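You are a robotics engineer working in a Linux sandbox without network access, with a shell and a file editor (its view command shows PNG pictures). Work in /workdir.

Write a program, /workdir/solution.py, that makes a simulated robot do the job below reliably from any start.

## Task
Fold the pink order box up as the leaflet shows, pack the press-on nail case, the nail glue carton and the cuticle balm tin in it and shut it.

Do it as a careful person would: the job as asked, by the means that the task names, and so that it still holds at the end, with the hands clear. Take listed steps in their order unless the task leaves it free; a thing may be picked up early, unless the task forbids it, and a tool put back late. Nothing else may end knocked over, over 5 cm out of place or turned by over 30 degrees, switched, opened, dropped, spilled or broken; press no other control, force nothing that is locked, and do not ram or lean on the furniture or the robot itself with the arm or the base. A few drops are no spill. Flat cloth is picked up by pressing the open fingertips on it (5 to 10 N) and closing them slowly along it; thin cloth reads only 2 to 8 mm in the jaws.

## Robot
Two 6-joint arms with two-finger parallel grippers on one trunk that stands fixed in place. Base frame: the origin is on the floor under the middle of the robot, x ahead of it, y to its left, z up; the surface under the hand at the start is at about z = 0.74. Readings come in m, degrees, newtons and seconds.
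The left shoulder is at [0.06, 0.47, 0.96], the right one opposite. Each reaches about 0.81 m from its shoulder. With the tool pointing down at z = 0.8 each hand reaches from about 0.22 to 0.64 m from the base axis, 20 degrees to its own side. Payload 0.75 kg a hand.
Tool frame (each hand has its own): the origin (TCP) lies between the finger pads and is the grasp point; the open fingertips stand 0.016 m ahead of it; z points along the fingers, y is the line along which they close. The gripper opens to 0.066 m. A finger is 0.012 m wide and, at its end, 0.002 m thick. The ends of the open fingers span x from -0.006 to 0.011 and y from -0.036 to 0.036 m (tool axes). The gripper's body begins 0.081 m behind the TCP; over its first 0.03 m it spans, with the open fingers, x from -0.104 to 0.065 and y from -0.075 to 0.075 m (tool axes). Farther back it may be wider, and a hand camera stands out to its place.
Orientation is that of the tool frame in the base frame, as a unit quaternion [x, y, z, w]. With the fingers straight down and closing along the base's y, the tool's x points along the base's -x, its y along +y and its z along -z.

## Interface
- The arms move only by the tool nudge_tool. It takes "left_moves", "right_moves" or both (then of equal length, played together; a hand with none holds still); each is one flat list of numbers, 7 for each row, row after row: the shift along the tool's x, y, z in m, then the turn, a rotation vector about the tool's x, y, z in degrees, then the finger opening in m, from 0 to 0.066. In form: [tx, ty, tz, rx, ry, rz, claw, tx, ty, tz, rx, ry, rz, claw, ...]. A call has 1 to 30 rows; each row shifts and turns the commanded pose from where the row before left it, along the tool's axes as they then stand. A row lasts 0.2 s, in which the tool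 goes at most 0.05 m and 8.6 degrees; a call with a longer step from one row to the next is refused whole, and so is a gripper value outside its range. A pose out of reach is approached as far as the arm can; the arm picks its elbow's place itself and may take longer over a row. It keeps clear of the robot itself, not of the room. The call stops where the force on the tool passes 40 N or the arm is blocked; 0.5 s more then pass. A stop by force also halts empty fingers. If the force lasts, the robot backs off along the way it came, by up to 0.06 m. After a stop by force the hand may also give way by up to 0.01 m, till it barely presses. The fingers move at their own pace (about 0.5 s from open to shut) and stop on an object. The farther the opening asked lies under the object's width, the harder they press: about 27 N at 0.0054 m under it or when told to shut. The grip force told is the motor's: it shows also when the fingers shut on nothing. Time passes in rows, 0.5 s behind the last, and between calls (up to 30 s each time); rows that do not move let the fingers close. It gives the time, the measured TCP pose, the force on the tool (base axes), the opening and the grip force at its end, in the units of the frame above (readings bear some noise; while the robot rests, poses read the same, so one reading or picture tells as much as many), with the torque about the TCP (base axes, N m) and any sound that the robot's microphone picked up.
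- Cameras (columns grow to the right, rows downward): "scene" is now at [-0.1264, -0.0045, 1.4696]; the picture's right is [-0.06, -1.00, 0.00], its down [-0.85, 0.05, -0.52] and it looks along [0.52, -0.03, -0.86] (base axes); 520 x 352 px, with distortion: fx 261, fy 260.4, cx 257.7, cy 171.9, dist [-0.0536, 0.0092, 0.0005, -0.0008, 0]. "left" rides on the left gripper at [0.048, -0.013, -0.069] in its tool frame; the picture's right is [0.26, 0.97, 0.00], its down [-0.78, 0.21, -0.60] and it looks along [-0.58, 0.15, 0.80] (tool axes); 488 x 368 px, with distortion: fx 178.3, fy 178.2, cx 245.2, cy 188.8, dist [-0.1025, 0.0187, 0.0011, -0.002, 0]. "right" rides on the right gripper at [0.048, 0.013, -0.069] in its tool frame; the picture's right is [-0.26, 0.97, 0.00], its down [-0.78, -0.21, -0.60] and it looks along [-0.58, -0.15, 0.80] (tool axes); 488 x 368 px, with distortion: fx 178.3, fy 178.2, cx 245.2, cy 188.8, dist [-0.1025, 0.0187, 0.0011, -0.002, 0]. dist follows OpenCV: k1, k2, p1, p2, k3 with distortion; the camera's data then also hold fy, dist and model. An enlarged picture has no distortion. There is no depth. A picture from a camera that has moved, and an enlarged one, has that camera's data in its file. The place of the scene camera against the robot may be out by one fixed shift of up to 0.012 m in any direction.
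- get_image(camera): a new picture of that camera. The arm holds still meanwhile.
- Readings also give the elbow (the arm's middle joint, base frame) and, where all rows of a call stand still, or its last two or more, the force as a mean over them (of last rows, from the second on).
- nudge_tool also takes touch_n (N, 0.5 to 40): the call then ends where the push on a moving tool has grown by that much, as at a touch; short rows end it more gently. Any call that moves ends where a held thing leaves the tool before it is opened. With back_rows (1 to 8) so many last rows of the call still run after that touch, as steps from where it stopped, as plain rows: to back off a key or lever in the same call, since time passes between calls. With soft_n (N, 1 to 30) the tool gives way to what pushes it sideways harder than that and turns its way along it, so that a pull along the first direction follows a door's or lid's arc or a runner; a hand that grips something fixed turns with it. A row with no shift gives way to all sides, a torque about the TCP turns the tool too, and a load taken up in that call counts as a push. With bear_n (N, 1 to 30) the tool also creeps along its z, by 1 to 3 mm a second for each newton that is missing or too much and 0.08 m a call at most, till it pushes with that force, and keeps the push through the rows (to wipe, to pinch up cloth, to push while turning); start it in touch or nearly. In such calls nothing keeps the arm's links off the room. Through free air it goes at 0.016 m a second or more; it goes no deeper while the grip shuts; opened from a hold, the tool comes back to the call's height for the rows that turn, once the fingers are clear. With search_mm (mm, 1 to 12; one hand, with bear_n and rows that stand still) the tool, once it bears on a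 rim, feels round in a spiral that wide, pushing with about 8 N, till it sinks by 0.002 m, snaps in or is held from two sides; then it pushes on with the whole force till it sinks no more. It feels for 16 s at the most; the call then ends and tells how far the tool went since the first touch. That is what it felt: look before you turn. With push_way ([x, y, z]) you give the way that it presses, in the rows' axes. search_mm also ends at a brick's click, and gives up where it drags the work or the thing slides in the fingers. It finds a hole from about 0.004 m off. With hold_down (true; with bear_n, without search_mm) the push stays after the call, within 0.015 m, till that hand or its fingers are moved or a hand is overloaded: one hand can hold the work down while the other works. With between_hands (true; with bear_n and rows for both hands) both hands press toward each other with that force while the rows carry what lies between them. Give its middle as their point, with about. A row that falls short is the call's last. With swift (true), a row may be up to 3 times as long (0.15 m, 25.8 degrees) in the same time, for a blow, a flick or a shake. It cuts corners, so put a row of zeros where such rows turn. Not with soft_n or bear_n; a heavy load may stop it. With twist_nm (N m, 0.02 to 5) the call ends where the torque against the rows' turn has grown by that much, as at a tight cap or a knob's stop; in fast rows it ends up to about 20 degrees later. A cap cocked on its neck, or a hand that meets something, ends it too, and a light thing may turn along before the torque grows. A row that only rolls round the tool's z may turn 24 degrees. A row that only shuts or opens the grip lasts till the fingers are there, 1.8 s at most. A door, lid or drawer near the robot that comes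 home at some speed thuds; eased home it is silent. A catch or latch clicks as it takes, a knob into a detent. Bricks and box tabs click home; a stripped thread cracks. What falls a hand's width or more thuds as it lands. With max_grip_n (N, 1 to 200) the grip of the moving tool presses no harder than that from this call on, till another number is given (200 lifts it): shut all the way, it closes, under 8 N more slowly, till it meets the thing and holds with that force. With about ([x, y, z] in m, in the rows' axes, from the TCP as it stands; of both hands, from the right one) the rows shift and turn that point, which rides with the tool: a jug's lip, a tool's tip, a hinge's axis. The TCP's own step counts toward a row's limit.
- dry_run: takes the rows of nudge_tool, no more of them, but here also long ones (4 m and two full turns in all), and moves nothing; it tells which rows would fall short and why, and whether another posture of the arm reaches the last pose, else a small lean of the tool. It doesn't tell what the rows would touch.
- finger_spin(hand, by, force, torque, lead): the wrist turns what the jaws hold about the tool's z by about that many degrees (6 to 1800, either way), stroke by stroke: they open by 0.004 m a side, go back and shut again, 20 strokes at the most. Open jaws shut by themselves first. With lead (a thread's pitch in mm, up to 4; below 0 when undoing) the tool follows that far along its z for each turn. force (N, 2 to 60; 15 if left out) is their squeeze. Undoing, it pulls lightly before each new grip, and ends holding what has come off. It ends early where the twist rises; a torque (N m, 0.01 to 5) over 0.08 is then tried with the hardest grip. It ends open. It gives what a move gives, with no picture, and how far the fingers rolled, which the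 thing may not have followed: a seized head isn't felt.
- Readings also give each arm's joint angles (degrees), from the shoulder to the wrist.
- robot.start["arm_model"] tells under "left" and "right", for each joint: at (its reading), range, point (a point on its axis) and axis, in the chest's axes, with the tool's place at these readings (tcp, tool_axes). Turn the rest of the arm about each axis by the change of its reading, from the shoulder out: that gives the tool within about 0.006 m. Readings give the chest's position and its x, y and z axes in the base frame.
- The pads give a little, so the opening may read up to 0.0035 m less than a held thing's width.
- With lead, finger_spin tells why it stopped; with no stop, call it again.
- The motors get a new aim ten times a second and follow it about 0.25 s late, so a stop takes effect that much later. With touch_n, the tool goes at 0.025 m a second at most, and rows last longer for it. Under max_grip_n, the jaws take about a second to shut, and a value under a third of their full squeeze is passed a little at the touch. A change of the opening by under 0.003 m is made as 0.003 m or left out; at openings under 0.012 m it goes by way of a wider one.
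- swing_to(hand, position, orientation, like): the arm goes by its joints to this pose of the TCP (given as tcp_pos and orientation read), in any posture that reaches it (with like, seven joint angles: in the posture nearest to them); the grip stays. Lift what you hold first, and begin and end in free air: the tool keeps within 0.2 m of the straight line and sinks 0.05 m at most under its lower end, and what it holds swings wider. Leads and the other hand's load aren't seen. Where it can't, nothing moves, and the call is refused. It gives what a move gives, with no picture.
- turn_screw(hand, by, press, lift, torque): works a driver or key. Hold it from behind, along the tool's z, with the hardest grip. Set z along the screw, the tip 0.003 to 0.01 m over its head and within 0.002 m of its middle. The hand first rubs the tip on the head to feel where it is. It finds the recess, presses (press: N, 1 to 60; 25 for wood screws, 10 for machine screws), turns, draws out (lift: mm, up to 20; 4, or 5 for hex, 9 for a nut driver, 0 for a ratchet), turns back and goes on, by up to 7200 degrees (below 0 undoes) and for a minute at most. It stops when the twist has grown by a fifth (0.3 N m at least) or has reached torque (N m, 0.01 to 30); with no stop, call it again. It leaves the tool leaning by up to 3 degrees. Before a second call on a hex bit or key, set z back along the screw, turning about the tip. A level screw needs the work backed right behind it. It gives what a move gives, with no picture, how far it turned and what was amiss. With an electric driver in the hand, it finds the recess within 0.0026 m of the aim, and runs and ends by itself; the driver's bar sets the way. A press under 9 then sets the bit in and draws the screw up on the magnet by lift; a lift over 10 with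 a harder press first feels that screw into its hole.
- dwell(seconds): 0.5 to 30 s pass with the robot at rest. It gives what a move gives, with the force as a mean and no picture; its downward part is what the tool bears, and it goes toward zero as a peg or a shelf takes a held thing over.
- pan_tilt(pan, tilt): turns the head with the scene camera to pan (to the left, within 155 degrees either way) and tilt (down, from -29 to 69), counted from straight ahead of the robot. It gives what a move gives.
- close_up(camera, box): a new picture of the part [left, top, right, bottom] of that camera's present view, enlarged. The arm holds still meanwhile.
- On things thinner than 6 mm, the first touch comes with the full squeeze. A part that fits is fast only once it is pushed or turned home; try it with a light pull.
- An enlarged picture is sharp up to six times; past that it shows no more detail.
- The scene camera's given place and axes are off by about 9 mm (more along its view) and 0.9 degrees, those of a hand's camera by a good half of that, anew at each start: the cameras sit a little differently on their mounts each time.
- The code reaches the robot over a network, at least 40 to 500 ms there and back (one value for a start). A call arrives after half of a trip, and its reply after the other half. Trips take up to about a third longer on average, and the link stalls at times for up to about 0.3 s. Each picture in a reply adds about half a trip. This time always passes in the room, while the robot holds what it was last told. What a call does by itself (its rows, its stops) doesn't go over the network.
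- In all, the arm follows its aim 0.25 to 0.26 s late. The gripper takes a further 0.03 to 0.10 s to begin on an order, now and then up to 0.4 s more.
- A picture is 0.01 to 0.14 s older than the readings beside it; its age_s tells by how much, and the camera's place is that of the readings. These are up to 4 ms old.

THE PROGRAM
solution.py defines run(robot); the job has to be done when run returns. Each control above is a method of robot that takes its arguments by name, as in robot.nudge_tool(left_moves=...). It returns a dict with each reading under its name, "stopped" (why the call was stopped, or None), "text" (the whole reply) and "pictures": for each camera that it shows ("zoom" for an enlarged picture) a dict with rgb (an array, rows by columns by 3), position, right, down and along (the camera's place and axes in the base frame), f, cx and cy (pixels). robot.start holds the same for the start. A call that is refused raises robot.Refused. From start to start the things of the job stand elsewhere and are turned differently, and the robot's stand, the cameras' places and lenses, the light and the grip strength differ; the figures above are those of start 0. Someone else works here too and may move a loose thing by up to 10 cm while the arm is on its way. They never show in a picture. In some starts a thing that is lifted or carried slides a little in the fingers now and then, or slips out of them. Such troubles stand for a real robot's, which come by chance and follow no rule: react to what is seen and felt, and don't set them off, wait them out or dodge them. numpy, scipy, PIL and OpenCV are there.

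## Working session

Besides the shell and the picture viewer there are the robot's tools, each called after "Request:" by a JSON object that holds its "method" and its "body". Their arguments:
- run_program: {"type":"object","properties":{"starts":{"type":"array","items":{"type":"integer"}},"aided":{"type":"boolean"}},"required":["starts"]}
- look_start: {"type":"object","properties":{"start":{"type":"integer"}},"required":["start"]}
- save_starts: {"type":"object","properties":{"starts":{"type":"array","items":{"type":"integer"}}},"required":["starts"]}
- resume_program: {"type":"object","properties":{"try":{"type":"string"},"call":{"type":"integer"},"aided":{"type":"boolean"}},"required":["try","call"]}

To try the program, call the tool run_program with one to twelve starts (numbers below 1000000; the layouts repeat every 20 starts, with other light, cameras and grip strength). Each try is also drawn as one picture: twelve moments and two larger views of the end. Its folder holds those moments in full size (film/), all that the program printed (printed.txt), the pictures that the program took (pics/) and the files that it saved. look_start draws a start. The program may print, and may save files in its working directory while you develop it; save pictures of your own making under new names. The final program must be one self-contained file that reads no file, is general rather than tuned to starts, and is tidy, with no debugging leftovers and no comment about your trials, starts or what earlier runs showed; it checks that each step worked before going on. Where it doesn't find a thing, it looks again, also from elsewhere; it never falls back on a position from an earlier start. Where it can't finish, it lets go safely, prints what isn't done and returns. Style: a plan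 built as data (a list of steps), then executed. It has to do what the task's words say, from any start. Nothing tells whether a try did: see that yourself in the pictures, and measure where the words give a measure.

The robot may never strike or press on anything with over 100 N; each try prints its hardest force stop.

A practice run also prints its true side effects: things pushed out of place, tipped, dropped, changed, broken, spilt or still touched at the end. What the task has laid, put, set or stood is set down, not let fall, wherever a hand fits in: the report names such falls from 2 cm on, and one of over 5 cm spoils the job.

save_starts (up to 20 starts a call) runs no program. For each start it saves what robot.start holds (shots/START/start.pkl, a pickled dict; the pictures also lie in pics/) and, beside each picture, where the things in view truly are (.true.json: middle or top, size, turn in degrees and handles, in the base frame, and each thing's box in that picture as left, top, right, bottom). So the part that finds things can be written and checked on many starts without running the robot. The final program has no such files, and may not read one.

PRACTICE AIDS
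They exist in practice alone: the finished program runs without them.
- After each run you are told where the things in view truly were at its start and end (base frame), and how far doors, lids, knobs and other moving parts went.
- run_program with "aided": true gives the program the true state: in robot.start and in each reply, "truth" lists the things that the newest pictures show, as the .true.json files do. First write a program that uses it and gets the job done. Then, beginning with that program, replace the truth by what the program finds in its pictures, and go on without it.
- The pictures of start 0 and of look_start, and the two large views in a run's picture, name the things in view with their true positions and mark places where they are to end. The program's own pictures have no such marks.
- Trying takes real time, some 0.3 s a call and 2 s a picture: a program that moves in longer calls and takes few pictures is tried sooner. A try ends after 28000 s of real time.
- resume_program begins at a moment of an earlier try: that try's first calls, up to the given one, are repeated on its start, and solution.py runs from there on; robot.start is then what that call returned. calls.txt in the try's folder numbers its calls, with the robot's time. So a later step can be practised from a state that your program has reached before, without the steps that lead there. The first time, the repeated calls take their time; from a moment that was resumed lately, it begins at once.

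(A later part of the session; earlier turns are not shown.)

```bash
cd /workdir && cat src/70_planning.py src/80_job.py src/90_plan.py
```

```text
# ---------------------------------------------------------------- planning

Choice = namedtuple("Choice", "margin worker holder style flip hold")
Transfer = namedtuple("Transfer", "arm flip grip route")
NO_CHOICE = Choice(-99.0, None, None, None, None, None)
ENOUGH = 16.0


def reach_margin(arm, tools, spin=True):
    """How far (a degree counting as 2 mm) the arm stays from its limits along each row of tool poses."""
    q = arm.joints_for(tools)
    jump = np.abs(np.diff(q, axis=-2)).max((-1, -2), initial=0)
    return 2 * arm.slack(q, spin).min(-1) - 99 * (jump > 130)


class Options:
    """The styles of a task and the holds that go with them, rated for any place of the box.

    A margin is the least room, in millimetres, that is left to anything that must not be met."""

    def __init__(self, task):
        self.task, self.job = task, task.job
        ways = {style: task.way(*style) for style in task.styles}
        self.variants = [(style, flip) for style in task.styles for flip in (0, 1)]
        self.tools = np.array([[w.frame @ FLIPS[flip] for w in ways[style]] for style, flip in self.variants])
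        self.openings = [w.opening for w in ways[task.styles[0]]]
        self.pushes = np.array([w.push for w in ways[task.styles[0]]])
        shapes = [raised_points({**task.angles, **w.angles}) for w in ways[task.styles[0]]]
        gaps = [hand_gap(self.tools[:, k], shape) - 3 + task.allowance for k, shape in enumerate(shapes)]
        if task.among_walls:
            gaps += [10 + 2 * hand_gap(self.tools[:, k], shape, self.openings[k]) for k, shape in enumerate(shapes)]
        self.fit = {arm: np.minimum(np.min(gaps, 0), self.fetch_margins(arm)) for arm in self.job.rig.arms.values()}
        swept = np.unique(np.round(np.vstack(shapes + [raised_points(task.angles)]) / 8), axis=0) * 8
        self.outline = np.vstack([card_points(task.angles)[:len(EDGE_POINT) // 2:2], swept[::5]])
        self.costs = np.array([0.15 * abs(style[0]) for style, _ in self.variants])
        if task.holds is not None:
            self.rate_holds(np.vstack(shapes), raised_points(task.angles), raised_points({**task.angles, **task.outcome}))

    def fetch_margins(self, arm):
        ways = [[w.frame @ FLIPS[flip] for w in self.task.fetch(*style)] for style, flip in self.variants]
        if not ways[0]:
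            return 99.0
        tools, walls = np.array(ways), carry(self.job.box, raised_points(self.task.angles))
        opening = self.task.fetch(*self.task.styles[0])[0].opening
        return np.min([reach_margin(arm, tools), self.job.ground.hand_room(tools).min(1), 14 + 2 * hand_gap(tools, walls, opening).min(1)], 0)

    def rate_holds(self, during, before, after):
        """Keep the holds that stay clear of the card, and find how far each is from the working hand."""
        holds = self.task.holds @ FLIPS[0]
        if holds[0, 0, 2, 3] > WALL:
            during, before, after = (points[points[:, 2] > WALL + 5] for points in (during, before, after))
        during = during[np.unique(np.round(during / 10), axis=0, return_index=True)[1]]
        clear = np.minimum(hand_gap(holds, during, 0), hand_gap(raised(holds, 35), np.vstack([before, after]), 0))
        clear = np.minimum(4 + 1.5 * clear, carry(holds, BODY_CORNERS)[..., 2].min(-1) - 10)
        keep = clear.max(1) > min(8, clear.max() - 4)
        self.holds, self.pairs = holds[keep], []
        for tools in self.tools:
            points = np.vstack([carry(T, np.vstack([BODY_CORNERS, hand_points(opening)[::7]])) for T, opening in zip(tools, self.openings)])
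            self.pairs.append(np.minimum(hand_gap(self.holds, points, 0) - 12, clear[keep]) + self.task.allowance)
        self.pairs = np.array(self.pairs)
        levers = self.tools[:, None, :, :3, 3] - carry(self.holds[:, 0], [TIP])
        twists = np.abs(np.cross(levers, self.pushes)[..., 2]).max(-1)
        self.hold_costs = 0.015 * twists[..., None] + 8 * (1 + self.holds[..., 2, 2])

    def work_margins(self, arm, boxes):
        """For each frame of the box and each variant."""
        tools = boxes[:, None, None] @ self.tools
        margins = np.minimum(reach_margin(arm, tools), self.fit[arm])
        live = margins > -5
        tips = np.array([[TIP + side * (opening / 2 + 3) * Y for side in (-1, 1)] for opening in self.openings])
        tips = np.einsum("mnij,nkj->mnki", tools[live][..., :3, :3], tips) + tools[live][..., None, :3, 3]
        room = np.minimum(self.job.ground.hand_room(tools[live]), self.job.ground.gap(tips).min(-1) + 8)
        margins[live] = np.minimum(margins[live], room.min(-1))
        return margins

    def rough_margins(self, boxes):
        """For each frame of the box about the best margin, and no less."""
        best = np.full(len(boxes), -99.0)
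        for worker, holder in itertools.permutations(self.job.rig.arms.values()):
            margins = self.work_margins(worker, boxes)
            live = margins.max(1) > -5
            if self.task.holds is not None and live.any():
                reach = reach_margin(holder, (boxes[live, None] @ self.holds[:, 0])[:, :, None], spin=False)
                margins[live] = np.minimum(margins[live], np.stack([np.minimum(reach, pair).max(1) for pair in self.pairs.max(2)], 1))
            best = np.maximum(best, margins.max(1))
        return best

    def choose(self, place):
        """The best hand, style and hold while the box is at that place."""
        box, ground, ranked = on_table(place), self.job.ground, []
        room = 8 + ground.box_room(box, self.outline[self.outline[:, 2] > 8].reshape(-1, 3))
        for worker, holder in itertools.permutations(self.job.rig.arms.values()):
            work = np.minimum(self.work_margins(worker, box[None])[0], room)
            costs = self.costs + [2 * self.job.attempts[self.task.name, worker.name, variant] for variant in self.variants]
            if self.task.holds is None:
                ranked += [(min(margin, ENOUGH) + 0.05 * margin - cost, Choice(margin, worker, None, *variant, None))
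                           for margin, cost, variant in zip(work, costs, self.variants)]
                continue
            holds = box @ self.holds
            hold = np.minimum(reach_margin(holder, np.stack([holds, raised(holds, 60)], 2)), ground.hand_room(holds))
            parts = np.broadcast_arrays(work[:, None, None], hold, self.pairs)
            least = np.min(parts, 0)
            merit = np.minimum(least, ENOUGH) + 0.04 * np.minimum(parts, 40).sum(0) - costs[:, None, None] - self.hold_costs
            for k in np.argsort(-merit, axis=None)[:40:2]:
                v, *h = np.unravel_index(k, merit.shape)
                apart = self.arms_apart(worker, box @ self.tools[v], holder, holds[tuple(h)])
                margin = min(least.flat[k], apart - 8 + self.task.allowance)
                ranked.append((merit.flat[k] - min(least.flat[k], ENOUGH) + min(margin, ENOUGH),
                               Choice(margin, worker, holder, *self.variants[v], self.task_hold(h))))
        return max(ranked, key=lambda entry: entry[0])[1]

    def task_hold(self, index):
        return Waypoint(self.holds[tuple(index)] @ inverse(FLIPS[0]), 0.0)

    def arms_apart(self, worker, tools, holder, hold):
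        """The least distance between the two arms, forearms included."""
        work_arm, hold_arm = worker.forearm(tools).reshape(-1, 3), holder.forearm(hold)
        hold_hand = carry(hold, hand_points(0))
        gaps = [hand_gap(T, hold_hand, opening) for T, opening in zip(tools, self.openings)]
        gaps += [hand_gap(hold, carry(T, hand_points(opening)), 0) for T, opening in zip(tools, self.openings)]
        return min(*gaps, hand_gap(tools, hold_arm).min() - 30, hand_gap(hold, work_arm) - 30,
                   np.linalg.norm(work_arm[:, None] - hold_arm, axis=-1).min() - 70)


def box_grips(angles):
    """Waypoints at which a hand can move the box: pinches on its walls or, while it has none, presses on its floor."""
    walls = [(side + " side", (s * (SIDE_X + 24), y), 90 + 90 * s) for side, s in SIDES.items() for y in (0, -35, 35)]
    walls += [("front", (x, -WALL_Y - 24, CARD / 2 + 3.4), 90) for x in (0, -40, 40) if angles["top"] > 70]
    grips = [pinch(angles, name, point, heading + pitch, 34.0) for pitch in (0, 12, -12, 24, -24)
             for name, point, heading in walls if angles[name] > 65]
    return grips or [Waypoint(pose([0, y, CARD + 5 * abs(sin(pitch))], jaws(heading, 0, pitch)), OPEN, -12 * UP)
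                     for pitch in (0, 12, -12) for y in (0, 30, -30) for heading in range(0, 180, 45)]


def plan_transfer(job, goal, stations):
    """A way to slide the box to the goal, straight or by way of one of the stations; None if there is none."""
    def leg(first, last):
        return first[..., None, :] + steps(0, 1, 0.2)[:, None] * (last - first)[..., None, :]

    goal, stations = (np.concatenate([p[..., :2], job.place[2] + wrap(p[..., 2:] - job.place[2])], -1) for p in (goal, stations))
    detour = np.linalg.norm((stations - job.place) * [1, 1, 2], axis=1) + np.linalg.norm((stations - goal) * [1, 1, 2], axis=1)
    vias = np.vstack([(job.place + goal) / 2, stations[np.argsort(detour)[:150]]])
    routes = np.concatenate([leg(job.place, vias), leg(vias, goal)[:, 1:]], 1)
    room = job.ground.box_room(on_table(routes), card_points(job.angles)[::2])
    grips = box_grips(job.angles)
    tools = np.array([grip.frame for grip in grips])[:, None] @ FLIPS
    costs = 25 * (1 + tools[..., 2, 2]) + 0.02 * np.min(np.abs(tools[..., :2, 3]), -1)
    for route in routes[room.min(1) >= min(3, room[0, 0] - 1)][:40:8]:
        ways = np.concatenate([job.box @ raised(tools, 55)[:, :, None], on_table(route) @ tools[:, :, None]], 2)
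        clear = np.minimum(job.ground.hand_room(ways).min(-1), hand_gap(tools, raised_points(job.angles)))
        margins = {arm: np.minimum(reach_margin(arm, ways), clear) for arm in job.rig.arms.values()}
        arm = max(margins, key=lambda arm: np.max(np.minimum(margins[arm], ENOUGH) - costs))
        k, flip = np.unravel_index(np.argmax(np.minimum(margins[arm], ENOUGH) - costs), costs.shape)
        if margins[arm][k, flip] > 3:
            return Transfer(arm, flip, grips[k], route)
    return None


def better_station(job, options, least):
    """The transfer to the place that best suits the tasks, if one of them gets more than the least margin there."""
    turns = np.arange(-180, 180, 8) if not box_grips(job.angles)[0].push.any() else [0]
    stations = job.place + grid(np.arange(-160, 161, 16), np.arange(-560, 561, 16), turns)
    stations = stations[(stations[:, 0] > 260) & (stations[:, 0] < 520) & (np.abs(stations[:, 1]) < 400)]
    room = np.concatenate([job.ground.box_room(on_table(part), options[0].outline) for part in np.array_split(stations, 20)])
    stations, room = stations[room > 2], room[room > 2]
    if not len(stations):
        return None
    travel = 0.012 * np.linalg.norm((stations - job.place) * [1, 1, 2], axis=1) - 0.4 * np.minimum(room, 14)

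    def merit(margins):
        margins = np.clip(margins, -2, ENOUGH)
        return 0.5 * (margins.max(0) + margins.mean(0))

    rough = np.hstack([[option.rough_margins(on_table(part)) for option in options]
                       for part in np.array_split(stations, 1 + len(stations) // 400)])
    bounds, rated = merit(rough) - travel, []
    for k in np.argsort(-bounds)[:50]:
        if len(rated) >= 8 and bounds[k] < max(rated)[0]:
            break
        margins = np.array([option.choose(stations[k]).margin for option in options])
        if margins.max() > least:
            rated.append((merit(margins) - travel[k], k))
    transfers = (plan_transfer(job, stations[k], stations) for _, k in sorted(rated, reverse=True))
    return next(filter(None, transfers), None)
# ---------------------------------------------------------------- the job

PARK = {"left": pose([300, 400, 1010], aim(0, 0)), "right": pose([290, -400, 1020], aim(0, 0))}


class Job:
    """What is known of the box and the things around it, and the means to look, to move and to do a task."""

    def __init__(self, robot):
        self.robot, self.rig, self.ground = robot, Rig(robot), Ground()
        self.place, self.angles = None, dict.fromkeys(CREASES, 0.0)
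        self.scene_fix, self.overview = np.zeros(6), None
        self.found, self.low_spots = {}, []
        self.overfolded, self.attempts, self.busy = {}, Counter(), []

    @property
    def box(self):
        return on_table(self.place)

    def overfold(self, name, usual, wanted, most):
        """How far to bend a crease so that it springs back to the wanted angle."""
        if name not in self.overfolded or self.angles[name] < 60:
            return usual
        return min(most, self.overfolded[name] + (wanted - self.angles[name]) / 0.62)

    # ---- looking

    def scene(self, points=None):
        """A picture of the whole scene, or of the part around the points."""
        if points is None:
            reply = self.robot.get_image(camera="scene")
        else:
            uv, size = self.overview.project(points)[0], self.overview.size
            half = np.clip(np.max((np.ptp(uv, axis=0) + 22) / size), 1 / 6, 1) * size / 2
            middle = np.clip((uv.min(0) + uv.max(0)) / 2, half, size - half)
            reply = self.robot.close_up(camera="scene", box=[int(round(v)) for v in (*middle - half, *middle + half)])
        picture = Picture(next(iter(reply["pictures"].values())))
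        picture.camera = nudged(picture.given, self.scene_fix)
        return picture

    def hand_picture(self, arm):
        picture = Picture(self.robot.get_image(camera=arm.name)["pictures"][arm.name])
        picture.camera = arm.tool @ arm.mount
        return picture

    def observe(self, chains=(), expected=None, arm=None):
        """Measure the box's place and the angles of those creases anew; tells how far the box has moved."""
        before, angles = self.box, {**self.angles, **(expected or {})}
        points = np.vstack([card_points(self.angles), card_points(angles)])

        def fit_near(place):
            pictures = [self.scene(carry(on_table(place), points))] + ([self.hand_picture(arm)] if arm else [])
            return BoxFit(pictures, place, angles).run(chains)

        fit = fit_near(self.place)
        if fit.support < 0.6:
            wide = BoxFit([self.scene()], self.place, angles).run(chains, lost=True)
            fit = max(fit, fit_near(wide.place), key=lambda fit: fit.support)
        if fit.support < 0.45:
            raise Trouble("the box was not found again")
        self.place, self.angles = fit.place, fit.angles
        return np.linalg.norm(carry(self.box, points) - carry(before, points), axis=1).max()

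    def locate(self, article):
        """Find an article where it was last seen, or else anywhere in view."""
        def near(place):
            picture = self.scene(carry(on_table(place), grid([-75, 75], [-75, 75], [10])))
            inside = np.all(np.abs(carry(inverse(self.box), np.r_[place[:2], 0])[:2]) < [SIDE_X, WALL_Y])
            floor = CARD if inside else BOARD_HEIGHT * stands_on_board(picture, place)
            found = match_article(picture, article, place, 24, floor, 1.0)
            return found if article.depth or found.score < 0.3 else face_article(picture, article, found)

        found = near(self.found[article.name].place) if article.name in self.found else Found(None, 0, 0)
        if found.score < 0.55:
            rough = match_article(self.scene(), article, np.array([480.0, 0]), 480, BOARD_HEIGHT, 3.0)
            found = max(found, near(rough.place) if rough.score else found, key=lambda found: found.score)
        if found.score < 0.3:
            raise Trouble(f"the {article.name} was not found")
        self.found[article.name] = found
        return found

    def survey(self):
        self.overview = self.scene()
        rough = [match_article(self.overview, article, np.array([480.0, 0]), 480, BOARD_HEIGHT, 3.0) for article in ARTICLES]
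        self.low_spots += [found.place[:2] for found in rough if found.score > 0.45]
        self.ground.survey(self.overview, self.place, self.angles, self.low_spots)

    def find_blank(self):
        for pan, tilt in ((0, 56), (35, 52), (-35, 52), (0, 40), (0, 56)):
            self.robot.pan_tilt(pan=pan, tilt=tilt)
            self.place, share = find_flat_blank(self.scene())
            if share > 0.5:
                return self.survey()
        raise Trouble("the flat box was not found")

    def calibrate(self):
        """Find the blank and show it to both hands from several sides; tells whether all views agree."""
        for arm in self.rig.arms.values():
            self.park(arm)
        self.find_blank()
        scene, views = self.scene(carry(self.box, RIM_POINTS)), []
        rim = sight_rim(scene, self.place)
        for arm in self.rig.arms.values():
            lens = Picture(self.robot.start["pictures"][arm.name])
            for k, T in enumerate(survey_poses(arm, lens, self.box, self.ground)):
                self.hop(arm, T, (OPEN, 45.0)[k % 2])
                self.rig.dwell(1)
                picture = self.hand_picture(arm)
                views.append(HandView(arm, arm.q, arm.gap, picture, sight_rim(picture, self.place)))
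            self.park(arm)
        views = [view for view in views if len(view.rim.points) > 25]
        if len(rim.points) < 60 or min(sum(view.arm is arm for view in views) for arm in self.rig.arms.values()) < 3:
            return False
        self.place, self.scene_fix, worst = calibrate(list(self.rig.arms.values()), self.place, scene, rim, views)
        self.low_spots = []
        self.survey()
        return worst < 0.7 and self.observe() < 4

    # ---- moving

    def hop(self, arm, T, opening, load=()):
        """Through free air to a tool pose, in an arc that keeps clear of the box, the other arm and all else."""
        other = next(other for other in self.rig.arms.values() if other is not arm)
        card = np.zeros((0, 3)) if self.place is None else carry(self.box, card_points(self.angles))
        first, last, shares = arm.goal + arm.offset, arm.ik(T), steps(0, 1, 1 / 16)[:, None]
        home = arm.ik(PARK[arm.name]) - (first + last) / 2

        def arc(lift, retreat):
            detour = retreat * home * [1, 1, 1, 0, 0, 0] + lift * np.array([0, -1, 0, 0, 1, 0])
            return np.array([arm.fk(q) for q in first + shares * (last - first) + np.minimum(1, 2 - np.abs(4 * shares - 2)) * detour])

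        def merit(bulge):
            tools = arc(*bulge)[1:-1]
            ends = carry(tools, np.vstack([[TIP - 35 * Y, TIP + 35 * Y], *load]))
            gaps = [hand_gap(tools, card, max(opening, arm.gap)), self.ground.hand_room(tools), self.ground.gap(ends).min(1),
                    np.linalg.norm(ends[:, :, None] - card[::2], axis=-1).min((1, 2), initial=99), ends[..., 2].min(1) - TABLE_Z - 20,
                    hand_gap(tools, carry(other.target, hand_points(other.gap)), OPEN) - 15,
                    hand_gap(tools, other.forearm(other.target)) - 30, 30 + 5 * arm.slack(arm.joints_for(tools))]
            gaps = np.minimum(np.min(gaps, 0), 28)
            return gaps.min() + 0.5 * gaps.mean() - 0.25 * bulge[0] - 5 * bulge[1]

        tools = arc(*max(itertools.product((0, 4, 8, 14, 22), (0, 0.4, 0.8)), key=merit))
        self.rig.play({arm: self.rig.track(arm, [(T, opening, NONE) for T in tools[4::4]], 220, by_joints=True)}, rest=2)

    def park(self, arm):
        self.hop(arm, PARK[arm.name], OPEN)
        self.rig.anchor(arm, PARK[arm.name])
        self.busy = [other for other in self.busy if other is not arm]

    def withdraw(self):
        """Let go of everything and bring the hands home, the last one in first."""
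        for arm in self.busy[::-1]:
            T, opening = arm.tool, 0.0 if arm.gap < 0.8 else min(OPEN, arm.gap + 16)
            try:
                self.rig.play({arm: self.rig.track(arm, [(T, arm.opening, NONE), (T, opening, NONE)], 60)}, rest=3, max_grip_n=200)
                ways = [raised(T @ pose(-back * UP), up) for back, up in ((25, 45), (0, 60), (45, 0))]
                self.rig.play({arm: self.rig.track(arm, [(max(ways, key=lambda T: min(0, arm.slack(arm.joints_for(T)))), opening, NONE)], 60)})
            except Trouble as trouble:
                print(f"While letting go: {trouble}")
            self.park(arm)

    def arrive(self, hand, waypoint):
        """Come to a waypoint above the box; tells whether the box is still where it was."""
        self.busy.append(hand.arm)
        hand.hop(waypoint)
        return self.observe() < 8

    def transfer(self, transfer):
        hand, grip = Hand(self, transfer.arm, transfer.flip), transfer.grip
        if not self.arrive(hand, aside(grip, 55 * UP)):
            return
        hand.go(aside(grip, 10 * UP), settle=True)
        hand.go(grip, speed=30, rest=1)
        if not grip.push.any():
            hand.take(0.8, 12)
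            grip = aside(grip, 2 * UP, opening=0.0)
        hand.go(grip, *(grip._replace(frame=inverse(self.box) @ box @ grip.frame) for box in on_table(transfer.route[1:])), rest=1)
        self.place = transfer.route[-1]
        hand.go(aside(transfer.grip, NONE, opening=grip.opening), settle=not grip.push.any())
        self.rig.grip(hand.arm, transfer.grip.opening)
        hand.go(aside(transfer.grip, 55 * UP))
        self.park(hand.arm)

    def perform(self, task, choice):
        """Do a task as chosen; tells whether it was begun."""
        hand, way = Hand(self, choice.worker, choice.flip, choice.holder), task.way(*choice.style)
        if choice.holder:
            holder = Hand(self, choice.holder)
            if not self.arrive(holder, aside(choice.hold, 60 * UP)):
                return False
            holder.go(aside(choice.hold, 8 * UP), speed=100, settle=True)
            holder.go(choice.hold._replace(push=-task.hold_force * UP), speed=30, rest=1)
        self.busy.append(hand.arm)
        task.approach(hand, *choice.style)
        task.perform(hand, *choice.style)
        hand.go(way[-1], speed=90)
        self.angles.update(task.outcome)
        self.park(hand.arm)
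        if choice.holder:
            holder.go(choice.hold, aside(choice.hold, 60 * UP), speed=90)
            self.park(holder.arm)
        return True

    def advance(self, tasks, may_move):
        """Do the first task that can be done here, or else move the box; tells whether it was moved."""
        options = [Options(task) for task in tasks]
        choices = [option.choose(self.place) for option in options]
        k = int(np.argmax([min(choice.margin, 9) for choice in choices]))
        task, choice = tasks[k], choices[k]
        if choice.margin < (9 if may_move else 3):
            self.survey()
            transfer = better_station(self, options, max(choice.margin + 2, 0))
            if transfer:
                self.guarded("moving the box", lambda: self.transfer(transfer))
                self.observe()
                return True
        if choice.margin < -2:
            raise Trouble(f"there is no place where the hands could work on the {task.name}")
        self.guarded(task.name, lambda: self.perform(task, choice))
        self.observe(task.chains)
        self.attempts.update([task.name, (task.name, choice.worker.name, (choice.style, choice.flip))])
        return False

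    def guarded(self, name, action):
        try:
            action()
        except Trouble as trouble:
            print(f"{name}: {trouble}")
        self.withdraw()

    def complete(self, step):
        moved = False
        for _ in range(step.rounds):
            tasks = step.tasks(self)
            if not tasks:
                return
            moved = self.advance(tasks, not moved)
        if step.tasks(self):
            raise Trouble("too many attempts failed")
# ---------------------------------------------------------------- the plan

def sides_left(job):
    return [RaiseSide(job, side) if job.angles[side + " side"] > 8 else
            LiftEdge(side + " side's edge", job, partial(side_hinge, side), {side + " side": 15.0})
            for side in SIDES if job.angles[side + " side"] < 85]


def ears_left(job):
    return [TurnEar(job, side, end) for end in ("back", "front") for side in SIDES if abs(job.angles[f"{side} {end} ear"] - 90.5) > 7]


def front_left(job):
    if job.angles["front"] > 80 and job.angles["top"] + job.angles["inner"] > 160:
        return []
    if job.angles["top"] > 35:
        return [BuildFront("front wall", job)]
    if on_panel(job.angles, "inner", 0, -163.8, 0)[2] > 7:
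        return [CurlFront("wall top", job)]
    return [LiftEdge("inner wall's edge", job, front_hinge, {"top": 6.0, "inner": 6.0})]


def lid_left(job):
    if job.angles["back"] + job.angles["lid"] > 50:
        return []
    return [LiftLid("lid's edge", job) if on_panel(job.angles, "flap", 0, EDGE_Y, 0)[2] < 9 else RaiseLid("back wall", job)]


def wings_left(job):
    return [TurnWing(job, side) for side in SIDES if abs(job.angles[side + " wing"] - 92) > 8]


def flap_left(job):
    return [] if 45 < job.angles["flap"] < 68 else [BendFlap("flap", job)]


def articles_left(job):
    """The first article that does not lie in its place."""
    for article in ARTICLES:
        spot = carry(inverse(job.box), np.r_[job.locate(article).place[:2], 0])
        if np.linalg.norm(spot[:2] - article.slot[:2]) > 14:
            return [Pack(job, article)]
    return []


def shutting_left(job):
    return [] if job.angles["back"] + job.angles["lid"] > 172 else flap_left(job) or [ShutLid("lid", job)]


Step = namedtuple("Step", "goal tasks rounds")
PLAN = [Step("stand both sides up", sides_left, 20),
        Step("turn the four ears in", ears_left, 16),
        Step("raise the front wall and lock the inner wall", front_left, 14),
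        Step("raise the back wall and the lid", lid_left, 10),
        Step("fold the lid's wings in", wings_left, 10),
        Step("fold the lid's flap in", flap_left, 6),
        Step("pack the three articles", articles_left, 14),
        Step("shut the lid", shutting_left, 8)]


def run(robot):
    job, left = Job(robot), list(PLAN)
    try:
        if not any(job.calibrate() for _ in range(3)):
            raise Trouble("the arms could not be calibrated")
        while left:
            job.complete(left[0])
            print(f"Done: {left.pop(0).goal}.")
    except Trouble as trouble:
        print(f"Stopped: {trouble}. Not done: {'; '.join(step.goal for step in left)}.")
```

```bash
cd /workdir && cat mk.py dbg.py x1.py ed.py tp.py
```

```text
"""mk.py [final] [from=RUN:CALL] [steps=N] [calls=N] [v=N] [x=file]"""
import glob, sys, base64
opt = dict(a.split('=') if '=' in a else (a, 1) for a in sys.argv[1:])
text = '\n\n'.join(open(f).read() for f in sorted(glob.glob('/workdir/src/*.py')))
if 'final' not in opt:
    saved, call = None, 0
    if 'from' in opt:
        run, call = opt['from'].split(':'); saved = base64.b64encode(open(glob.glob(f'/workdir/runs/{run}*/**/ck_{call}.pkl', recursive=True)[0], 'rb').read()).decode()
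    text += open('/workdir/dbg.py').read()
    text += f"SAVED, SAVED_CALL, STOP_STEP, STOP_CALL, VERBOSE = {saved!r}, {call}, {opt.get('steps', 8)}, {opt.get('calls', 99999)}, {opt.get('v', 0)}\n"
    if 'x' in opt: text += open(opt['x']).read()
open('/workdir/solution.py', 'w').write(text); compile(text, 's', 'exec'); print(len(text.split('\n')), 'lines')


# ---- development aids (never part of the final program)
import pickle, base64, zlib, time
np.set_printoptions(precision=1, suppress=True, linewidth=170)
TRUE_PTS = {'front': ('front wall', (0, -66.6), (0, -90.1)), 'top': ('wall top', (0, -113.6), (0, -117.1)), 'inner': ('inner wall', (0, -120.4), (0, -143.6)),
            'back': ('back wall', (0, 66.6), (0, 90.2)), 'lid': ('lid', (0, 113.7), (0, 175.2)), 'flap': ('lid flap', (0, 236.5), (0, 255.7))}
for _h, _s in (('left', -1), ('right', 1)):
    TRUE_PTS.update({_h + ' side': (_h + ' side', (_s * 81.5, 0), (_s * 105.1, 0)), _h + ' front ear': (_h + ' front ear', (_s * 105.8, -63.2), (_s * 105, -92.5)),
                     _h + ' back ear': (_h + ' back ear', (_s * 105.8, 63.2), (_s * 105, 89.8)), _h + ' wing': (_h + ' lid wing', (_s * 77, 175.3), None)})
KNOWN = []
def short(name): return ''.join(w[0] for w in name.split()) if ' ' in name else name
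def true_state(truth, angles):
    angles = dict(angles); P, W = [], []; KNOWN[:] = [k for k, v in TRUE_PTS.items() if 'pink order box ' + v[0] in truth]
    for k, (nm, piv, cen) in TRUE_PTS.items():
        t = truth.get('pink order box ' + nm)
        if t: angles[k] = t['now']
    poses = panel_poses(angles)
    for k, (nm, piv, cen) in TRUE_PTS.items():
        t = truth.get('pink order box ' + nm)
        if t:
            P.append(carry(poses[k], [*piv, 1.5])); W.append(t['pivot'])
            if cen: P.append(carry(poses[k], [*cen, 1.5])); W.append(t['centre'])
    if len(P) < 4: return None, angles
    P, W = np.array(P)[:, :2], np.array(W)[:, :2] * 1000
    p, w = P - P.mean(0), W - W.mean(0)
    yaw = np.degrees(np.arctan2(np.sum(p[:, 0] * w[:, 1] - p[:, 1] * w[:, 0]), np.sum(p * w)))
    return np.r_[W.mean(0) - rot_z(yaw)[:2, :2] @ P.mean(0), yaw], angles
class Spy:
    def __init__(self, robot, n=0):
        self._r, self.n, self.start, self.Refused, self.truth, self.t, self.pics = robot, n, robot.start, robot.Refused, {}, 0, 0
    def __getattr__(self, name):
        f = getattr(self._r, name)
        def call(**kw):
            r = f(**kw); self.n += 1; self.t = r.get('time_s', self.t)
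            if 'time_s' in r: self.reply = r
            if r.get('pictures'):
                self.pics += 1
                if 'scene' in kw.get('camera', ''): self.truth = {}
                self.truth.update({t['name']: t for t in r.get('truth', [])})
            extra = [l for l in r['text'].split('\n') if not l.startswith(('left_', 'right_', 'chest', 'head', 'time_s', 'taken', 'stops so far', 'hardest press')) and 'joints allow' not in l]
            if extra and name not in ('close_up', 'get_image'): print('   #', self.n, extra)
            return r
        return call
def patch(cls, name):
    def deco(new):
        old = getattr(cls, name)
        setattr(cls, name, lambda self, *a, **k: new(old, self, *a, **k))
    return deco
def checkpoint(job):
    s = {k: v for k, v in vars(job).items() if k not in ('robot', 'rig', 'ground', 'overview', 'found', 'busy', 'said', 'D')}
    s['arms'] = {n: vars(a) for n, a in job.rig.arms.items()}; s['clicks'] = job.rig.clicks; s['step'] = STEP[0]
    s['ground'] = {k: v.astype(np.float16) if v.dtype.kind == 'f' else v for k, v in vars(job.ground).items()}
    s['overview'] = {k: v for k, v in vars(job.overview).items() if k not in ('rgb', 'free')}
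    s['found'] = {k: tuple(v) for k, v in job.found.items()}; s['D'] = getattr(job, 'D', None)
    open(f'ck_{job.robot.n}.pkl', 'wb').write(zlib.compress(pickle.dumps(s)))
def restore(robot):
    s = pickle.loads(zlib.decompress(base64.b64decode(SAVED))); job = Job(Spy(robot, SAVED_CALL))
    for n, v in s.pop('arms').items(): vars(job.rig.arms[n]).update(v)
    job.rig.clicks = s.pop('clicks'); STEP[0] = s.pop('step')
    vars(job.ground).update({k: v.astype(float) if v.dtype.kind == 'f' else v for k, v in s.pop('ground').items()})
    job.overview = object.__new__(Picture); vars(job.overview).update(s.pop('overview'))
    if 'failures' in s: s['attempts'] = s.pop('failures')
    job.found = {k: Found(*v) for k, v in s.pop('found').items()}; vars(job).update(s)
    return job
STEP, FITS = [0], []
@patch(BoxFit, 'run')
def _(old, self, *a, **k):
    FITS.append(self); return old(self, *a, **k)
@patch(Job, 'observe')
def _(old, job, chains=(), *a, **k):
    del FITS[:]
    try: moved = old(job, chains, *a, **k)
    except Trouble: print('  SEE failed', job.robot.n, [round(f.support, 2) for f in FITS]); raise
    place, true = true_state(job.robot.truth, job.angles); names = [n for c in chains for n in c]; line = ''
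    if place is not None:
        if getattr(job, 'D', None) is None: job.D = job.box @ inverse(on_table(place)); print('  D', job.place - place)
        E = inverse(job.D @ on_table(place)) @ job.box; e = np.r_[E[:2, 3], heading_of(E[:, 0])]
        if np.abs(e).max() > 1.5 or VERBOSE: line = f' err {e}'
        names += [n for n in CREASES if n not in names and abs(true[n] - job.angles[n]) > 5]
    sup = [round(float(f.support), 2) for f in FITS]
    if names or line or moved > 4 or min(sup) < 0.65 or VERBOSE:
        print(f'  see {job.robot.n} {sup} mv {moved:.0f}{line}', ' '.join(f'{short(n)} {job.angles[n]:.0f}' + (f'/{true[n]:.0f}' if n in KNOWN else '') for n in names))
    return moved
@patch(Job, 'advance')
def _(old, job, tasks, *a):
    if job.robot.n > STOP_CALL: raise Trouble('debug stop')
    checkpoint(job); job.t0 = time.process_time(); job.ck = job.robot.n
    return old(job, tasks, *a)
@patch(Job, 'perform')
def _(old, job, task, c):
    hold = '' if c.hold is None else f' hold {c.hold.frame[:3, 3].round()} lean {np.degrees(np.arccos(-c.hold.frame[2, 2])):.0f}'
    print(f'@{job.ck} t{job.robot.t:.0f} {task.name}: {c.worker.name[0].upper()}{c.style}{c.flip} m{c.margin:.0f}{hold} cpu {time.process_time() - job.t0:.0f}')
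    return old(job, task, c)
@patch(Job, 'transfer')
def _(old, job, t):
    print(f'@{job.ck} t{job.robot.t:.0f} move {t.arm.name[0].upper()} {job.place.round()} > {t.route[5].round()} > {t.route[-1].round()} cpu {time.process_time() - job.t0:.0f}')
    return old(job, t)
@patch(Job, 'locate')
def _(old, job, article):
    f = old(job, article); t = next((v for k, v in job.robot.truth.items() if article.name in k), None); line = ''
    if t and getattr(job, 'D', None) is not None:
        p = carry(job.D, np.array(t['centre']) * 1000); line = f' err {f.place[:2] - p[:2]} yaw {wrap(2 * (f.place[2] - t["yaw"])) / 2:.0f} z {p[2] - TABLE_Z:.0f}'
    print(f'  {short(article.name)} {f.place.round()} in box {carry(inverse(job.box), np.r_[f.place[:2], 0])[:2]} fl {f.floor} sc {f.score:.2f}{line}')
    return f
@patch(Hand, 'take')
def _(old, hand, *a):
    old(hand, *a)
    if VERBOSE: print('   take', round(hand.arm.gap, 1))
@patch(Hand, 'go')
def _(old, hand, *w, **k):
    old(hand, *w, **k)
    if VERBOSE > 1: print('   go', hand.rig.robot.n, hand.arm.name[0], 'z %.0f' % w[-1].frame[2, 3], 'miss', hand.miss(w[-1]), 'push', w[-1].push, 'gap %.1f' % hand.arm.gap, 'G', hand.rig.robot.reply[hand.arm.name + '_grasp_force'])
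    if VERBOSE > 2: peek(hand.job, hand.arm)
SAID = {}
def peek(job, arm):
    job.robot.close_up(camera='scene', box=PEEK(job)); job.robot.get_image(camera=arm.name); job.robot.n
    place, true = true_state(job.robot.truth, job.angles); new = {k: true[k] for k in KNOWN if abs(true[k] - SAID.get(k, job.angles[k])) > 1.5}; SAID.update(new)
    E = inverse(job.box) @ job.D @ on_table(place) if place is not None else np.eye(4)
    print('      ', job.robot.n, 'box', np.r_[E[:2, 3], heading_of(E[:, 0])], ' '.join(f'{short(k)} {v:.0f}' for k, v in new.items()))
def PEEK(job):
    uv = job.overview.project(carry(job.box, [0, 20, 30]))[0]; uv = np.clip(uv, [75, 51], job.overview.size - [76, 52])
    return [int(v) for v in (*uv - [74, 50], *uv + [74, 50])]
@patch(Rig, 'grip')
def _(old, rig, arm, *a, **k):
    g = old(rig, arm, *a, **k)
    if VERBOSE > 1: print('   grip', rig.robot.n, round(g, 1))
    if VERBOSE > 2: peek(JOB[0], arm)
    return g
JOB = []
_calibrate = calibrate
def calibrate(arms, place, scene, rim, views):
    r = _calibrate(arms, place, scene, rim, views)
    print('  cal', r[0], 'worst %.2f' % r[2], len(rim.points), [len(v.rim.points) for v in views])
    return r
def run(robot):
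    job = restore(robot) if SAVED else Job(Spy(robot))
    JOB.append(job)
    try:
        if not SAVED and not any(job.calibrate() for _ in range(3)): raise Trouble('calibration')
        EXTRA(job)
        while STEP[0] < STOP_STEP:
            job.complete(PLAN[STEP[0]]); STEP[0] += 1
        checkpoint(job); print('END', job.robot.n, 'pics', job.robot.pics, 't', job.robot.t)
    except Trouble as trouble:
        print('STOPPED', trouble, 'step', STEP[0], 'call', job.robot.n)
def EXTRA(job): pass
_rows = front_rows
_go = Hand.go
def EXTRA(job):
    job.angles.update(front=6., top=62., inner=1.)
    task = BuildFront('fw', job); c = Options(task).choose(job.place); job.ck = 0; job.t0 = 0
    def perform(hand, pitch):
        global VERBOSE
        VERBOSE = 3; self = task
        hand.go(*front_rows(self.UNDER, pitch), settle=True)
        hand.go(*front_rows(self.RAISE[:5], pitch), speed=40)
        hand.go(*front_rows(self.RAISE[5:], pitch), speed=40, rest=2)
        hand.go(*front_rows(self.ROLL[:1], pitch), rest=2)
        for k in (1, 2, 4, 6): hand.go(*front_rows(self.ROLL[k:k + 1 + (k > 1)], pitch), speed=30)
        for height in (11, 9, 8, 8, 8):
            if hand.rig.grip(hand.arm, 0, max_grip_n=200) < 11:
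                break
            hand.go(*front_rows([(-70, height, 0, min(hand.arm.gap + 7, 32), 2, -3)], pitch), rest=4)
            hand.go(*(w._replace(opening=0.0) for w in front_rows([(-68.1, height, 0, 9)], pitch)))
        self.press(hand, pitch)
        raise Trouble('x')
    task.perform = perform; job.perform(task, c)
"""tiny edit helper: from ed import *; sub('65', old, new)"""
import glob
def sub(n, old, new, count=1):
    f = glob.glob(f'/workdir/src/{n}_*.py')[0] if n.isdigit() else n; s = open(f).read()
    assert s.count(old) >= 1 and (count == 0 or s.count(old) == count), (f, s.count(old), old[:60])
    open(f, 'w').write(s.replace(old, new))
def between(n, first, last, new):
    f = glob.glob(f'/workdir/src/{n}_*.py')[0] if n.isdigit() else n; s = open(f).read()
    a = s.index(first); b = s.index(last, a) if last else len(s)
    open(f, 'w').write(s[:a] + new + s[b:])
"""offline planner test: python3 tp.py starts..."""
from ld import *
import ld, zlib
G=ld.load(); globals().update({k:v for k,v in G.items() if not k.startswith('__')})
class R:
    Refused=KeyError
def getjob(n,ck=None):
    st=pickle.load(open(f'shots/{n%20}/start.pkl','rb')); r=R(); r.start=st; job=Job(r)
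    f=ck or min(glob.glob(f'runs/0[67]*_start{n}/ck_5?.pkl')); s=pickle.loads(zlib.decompress(open(f,'rb').read()))
    for k,v in s.pop('arms').items(): vars(job.rig.arms[k]).update(v)
    vars(job.ground).update({k: v.astype(float) if v.dtype.kind=='f' else v for k,v in s.pop('ground').items()})
    job.place,job.angles,job.scene_fix=s['place'],s['angles'],s['scene_fix']
    p=Picture(st['pictures']['scene'])
    job.found={a.name:match_article(p,a,np.array([480.,0]),480,8,3.) for a in ARTICLES}
    return job
def sim(n):
    job=getjob(n); packed=set(); out=[f'{n}: {job.place}']
    def arts(job): return [Pack(job,a) for a in ARTICLES if a.name not in packed][:1]
    for step in PLAN:
        moved=False; line=[]; t0=time.time()
        for _ in range(step.rounds):
            tasks=(arts if 'pack' in step.goal else step.tasks)(job)
            if not tasks: break
            options=[Options(t) for t in tasks]; ch=[o.choose(job.place) for o in options]; k=int(np.argmax([min(c.margin,9) for c in ch])); c=ch[k]
            if c.margin<(3 if moved else 9):
                tr=better_station(job,options,max(c.margin+2,0))
                if tr: job.place=tr.route[-1]; moved=True; line.append(f'({c.margin:.0f})>>{tr.arm.name[0]}{job.place.round().astype(int).tolist()}'.replace(' ','')); continue
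                line.append('NOMOVE')
            moved=False; line.append(f"{''.join(w[0] for w in tasks[k].name.split())}:{c.worker.name[0].upper()}{c.style[0]}m{c.margin:.0f}"); job.angles.update(tasks[k].outcome); packed.add(tasks[k].name)
        out.append(' '.join(line)+(' %.0fs'%(time.time()-t0) if time.time()-t0>15 else ''))
    print(' | '.join(out),flush=True)
if __name__=='__main__':
    for n in sys.argv[1:]: sim(int(n))
```

```bash
cd /workdir && ls dev runs | head -120 && cat e_front.py | head -80; cat runs/074_start5/printed.txt | head -80
```

```text
dev:
core.py
debug.py
handmodel.py
job.py
kin0.py
lib0.py
lib1.py
moves.py
space.py
vis0.py
vision.py

runs:
002_start19
003_start19
004_start19
005_start19
006_start19
006_start5
007_start19
007_start5
008_start19
009_start19
010_start5
011_start5
012_start5
013_start5
014_start5
015_start5
016_start5
017_start13
017_start5
018_start5
019_start5
020_start5
021_start5
022_start5
023_start5
024_start5
025_start5
026_start5
027_start5
028_start5
029_start5
030_start5
031_start19
032_start19
033_start5
034_start5
035_start5
036_start5
037_start5
038_start5
039_start5
040_start5
041_start5
042_start5
043_start5
044_start5
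045_start5
046_start5
047_start5
048_start5
049_start5
050_start5
051_start5
052_start5
053_start5
054_start5
055_start5
056_start5
057_start5
058_start5
059_start5
060_start5
061_start5
062_start5
063_start5
064_start5
065_start5
066_start5
067_start5
068_start5
069_start5
070_start5
071_start5
072_start0
072_start1
072_start19
072_start2
072_start3
072_start4
072_start6
072_start7
072_start8
072_start9
073_start5
074_start5
def run(robot):
    job=restore(robot); h='left'; x0=0.
    u=np.array([0,-1.,0]); C=np.array([x0,-66.6,1.5]); L=97.2
    def W(rows,p): return [(np.array([x0,r[0],r[1]]),jaws(90,r[2],p),r[3],np.array([0,*(r[4:] or (0,0))],float)) for r in rows]
    curl=[(-161,3,2.4,66,4,0),(-155,13,5,66,4,1),(-147,25,8,66,4,1),(-137,37,8,66,3,1),(-122,48,5,66,2,1),(-105,55,2.4,66,2,0),(-92,52,2.4,66,2,-1),(-85,46,2.4,66,1,-1)]
    back=[(-100,58,2.4,66),(-135,55,10,66),(-130,20,18,66),(-122,4,18,66)]
    sweep=[(-114,4,18,66,4,0),(-111,9,18,66,4,4),(-106,16,21,66,4,5),(-100,23,24,66,4,5),(-92,29,27,66,5,4),(-84,34,30,66,6,3),(-76,37,33,66,7,1),(-68.1,39,36,66,8,-1)]
    roll=[(-68.1,z,r,o,f,g) for z,r,o,f,g in ((39,36,43,8,-1),(30,32,42,8,-4),(28,20,39,7,-6),(27,8,36,5,-7),(24,2,31,3,-7),(20,0,24,2,-6),(16,0,16,0,-5),(14.5,0,9,0,-3))]
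    p,f,Ws=choose_work(job,h,lambda p:W([(-170,0,2.4,66)]+curl+back+sweep+roll,p))
    hold_at(job,'right',choose_hold(job,'right',Ws,[(x,y) for x in (-50,0,50) for y in (20,35)])[0])
    R=jaws(90,2.4,p); out=C+(L+5.6)*u
    job.hop(h,job.box@tip_pose(out+60*UP,R,66,f),66.)
    for k in range(3):
        friction_lift(job,h,f,np.array([x0,-114,1.5]),u,49.8,4,R,7,42)
        if job.angles['top']>6: break
    go(job,h,f,[(out+3*UP,R,66)],settle=1)
    go(job,h,f,W(curl[:6],p),tag='c1'); peek(job,h)
    if job.angles['top']<20: return
    go(job,h,f,W(curl[6:],p),tag='c2',rest=1); peek(job,h)
    job.rig.robot.dwell(seconds=10)
    go(job,h,f,W(back,p),settle=1); peek(job,h)
    a=job.rig.arms['right']; job.rig.move('right',[a.target],push=job.box[:3,:3]@[0,-5,-18])
    checkpoint(job,'curled')
    go(job,h,f,W(sweep[:4],p),tag='s1',speed=40); peek(job,h)
    go(job,h,f,W(sweep[4:],p),tag='s2',speed=40,rest=2); peek(job,h)
    checkpoint(job,'front up')
    for i,j in ((0,1),(1,2),(2,4),(4,6),(6,8)):
        go(job,h,f,W(roll[i:j],p),tag=f'r{j}',speed=30,rest=2); peek(job,h)
    job.rig.grip(h,0); print(job.rig.arms[h].gap); peek(job,h)
    job.rig.grip(h,30); peek(job,h)
    checkpoint(job,'rolled')
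@0 t0 fw: L(-24,)1 m8 hold [ 0. 34.  3.] lean 32 cpu 3
  see 564 [0.79] mv 1 err [0.4 2.3 0.2] front 15/6 top 54/62 inner -6/1
  see 568 [0.82] mv 1 err [0.5 1.8 0.3] front 16/6 top 53/62 inner -6/1
   go 569 l z 16 miss [-0.2  0.8 -0.4] push [0. 0. 0.] gap 65.8 G 0.1
       571 box [-0.6 -1.7 -0.2] front 6 top 62 inner 1 back 0 lid -0 lfe 90
   go 572 l z 46 miss [-4.  -3.8 -2.1] push [0. 5. 4.] gap 66.0 G 0.8
       574 box [0.5 2.6 1.7] front 53
   go 575 l z 60 miss [ 0.7 -4.1 -0.2] push [ 0.  8. -1.] gap 66.0 G 0.8
       577 box [0.1 2.4 1.7] front 90 lfe 92 rfe 91
   go 578 l z 55 miss [5.3 2.5 4.7] push [ 0.  8. -1.] gap 56.8 G 27.9
       580 box [0.  2.4 1.7] front 77 top 72
   go 581 l z 43 miss [ 5.6 -2.2 -6.2] push [ 0.  8. -4.] gap 57.3 G 29.1
       583 box [-0.   2.5  1.7] front 85 top 68
   go 584 l z 29 miss [ 5.2 -2.3 -4.8] push [ 0.  5. -5.] gap 50.8 G 25.4
       586 box [0.1 2.5 1.8] top 94 inner 12 ls 90 lfe 89 rs 90 rfe 89
   # 587 ['stopped in row 4 (left hand): the held thing left the tool; the commanded pose is now the measured one']
   # 588 ['stopped in row 1 (left hand): the held thing left the tool; the commanded pose is now the measured one']
   go 588 l z 17 miss [ 6.8 -2.5  1.1] push [ 0.  2. -3.] gap 27.1 G 2.6
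       590 box [-1.   1.4  1.8] front 88 inner 61
   go 591 l z 13 miss [ 6.4 -0.8 -0.9] push [0. 0. 0.] gap 14.0 G 13.7
       593 box [-0.7 -0.1  1.9] top 71 inner 110
   grip 594 8.5
       596 box [ 1.2 -1.2  1.7] 
   go 597 l z 19 miss [3.8 0.8 3.2] push [0. 0. 0.] gap 26.5 G 0.1
       599 box [ 1.2 -1.5  1.6] 
   go 600 l z 70 miss [ 4.3  3.5 12.1] push [0. 0. 0.] gap 26.5 G 0.0
       602 box [ 1.2 -1.5  1.6] 
   go 603 l z 70 miss [ 4.7  3.3 12.7] push [0. 0. 0.] gap 0.0 G 20.4
       605 box [ 1.2 -1.5  1.6] 
   go 610 l z 60 miss [-0.1 -0.2  1.8] push [0. 0. 0.] gap 0.0 G 20.6
       612 box [ 1.2 -1.5  1.6] 
   go 613 l z 52 miss [ 0.4 -0.2 -2.8] push [-0. -0. -6.] gap 0.0 G 20.1
       615 box [ 1.2 -1.5  1.6] inner 108
   go 616 l z 52 miss [ 0.4 -0.3 -2.5] push [ -0.  -0. -11.] gap 0.0 G 20.4
       618 box [ 1.3 -1.5  1.6] 
   go 619 l z 52 miss [ 0.4 -0.3 -2.5] push [ -0.  -0. -16.] gap 0.0 G 20.3
       621 box [ 1.3 -1.5  1.6] 
   go 622 l z 52 miss [ 0.5 -0.4 -2.4] push [ -0.  -0. -20.] gap 0.0 G 19.8
       624 box [ 1.2 -1.5  1.6] 
   go 625 l z 72 miss [ 1.  -1.2  1. ] push [0. 0. 0.] gap 0.0 G 20.1
       627 box [ 1.3 -1.4  1.6] 
STOPPED x step 2 call 627
```

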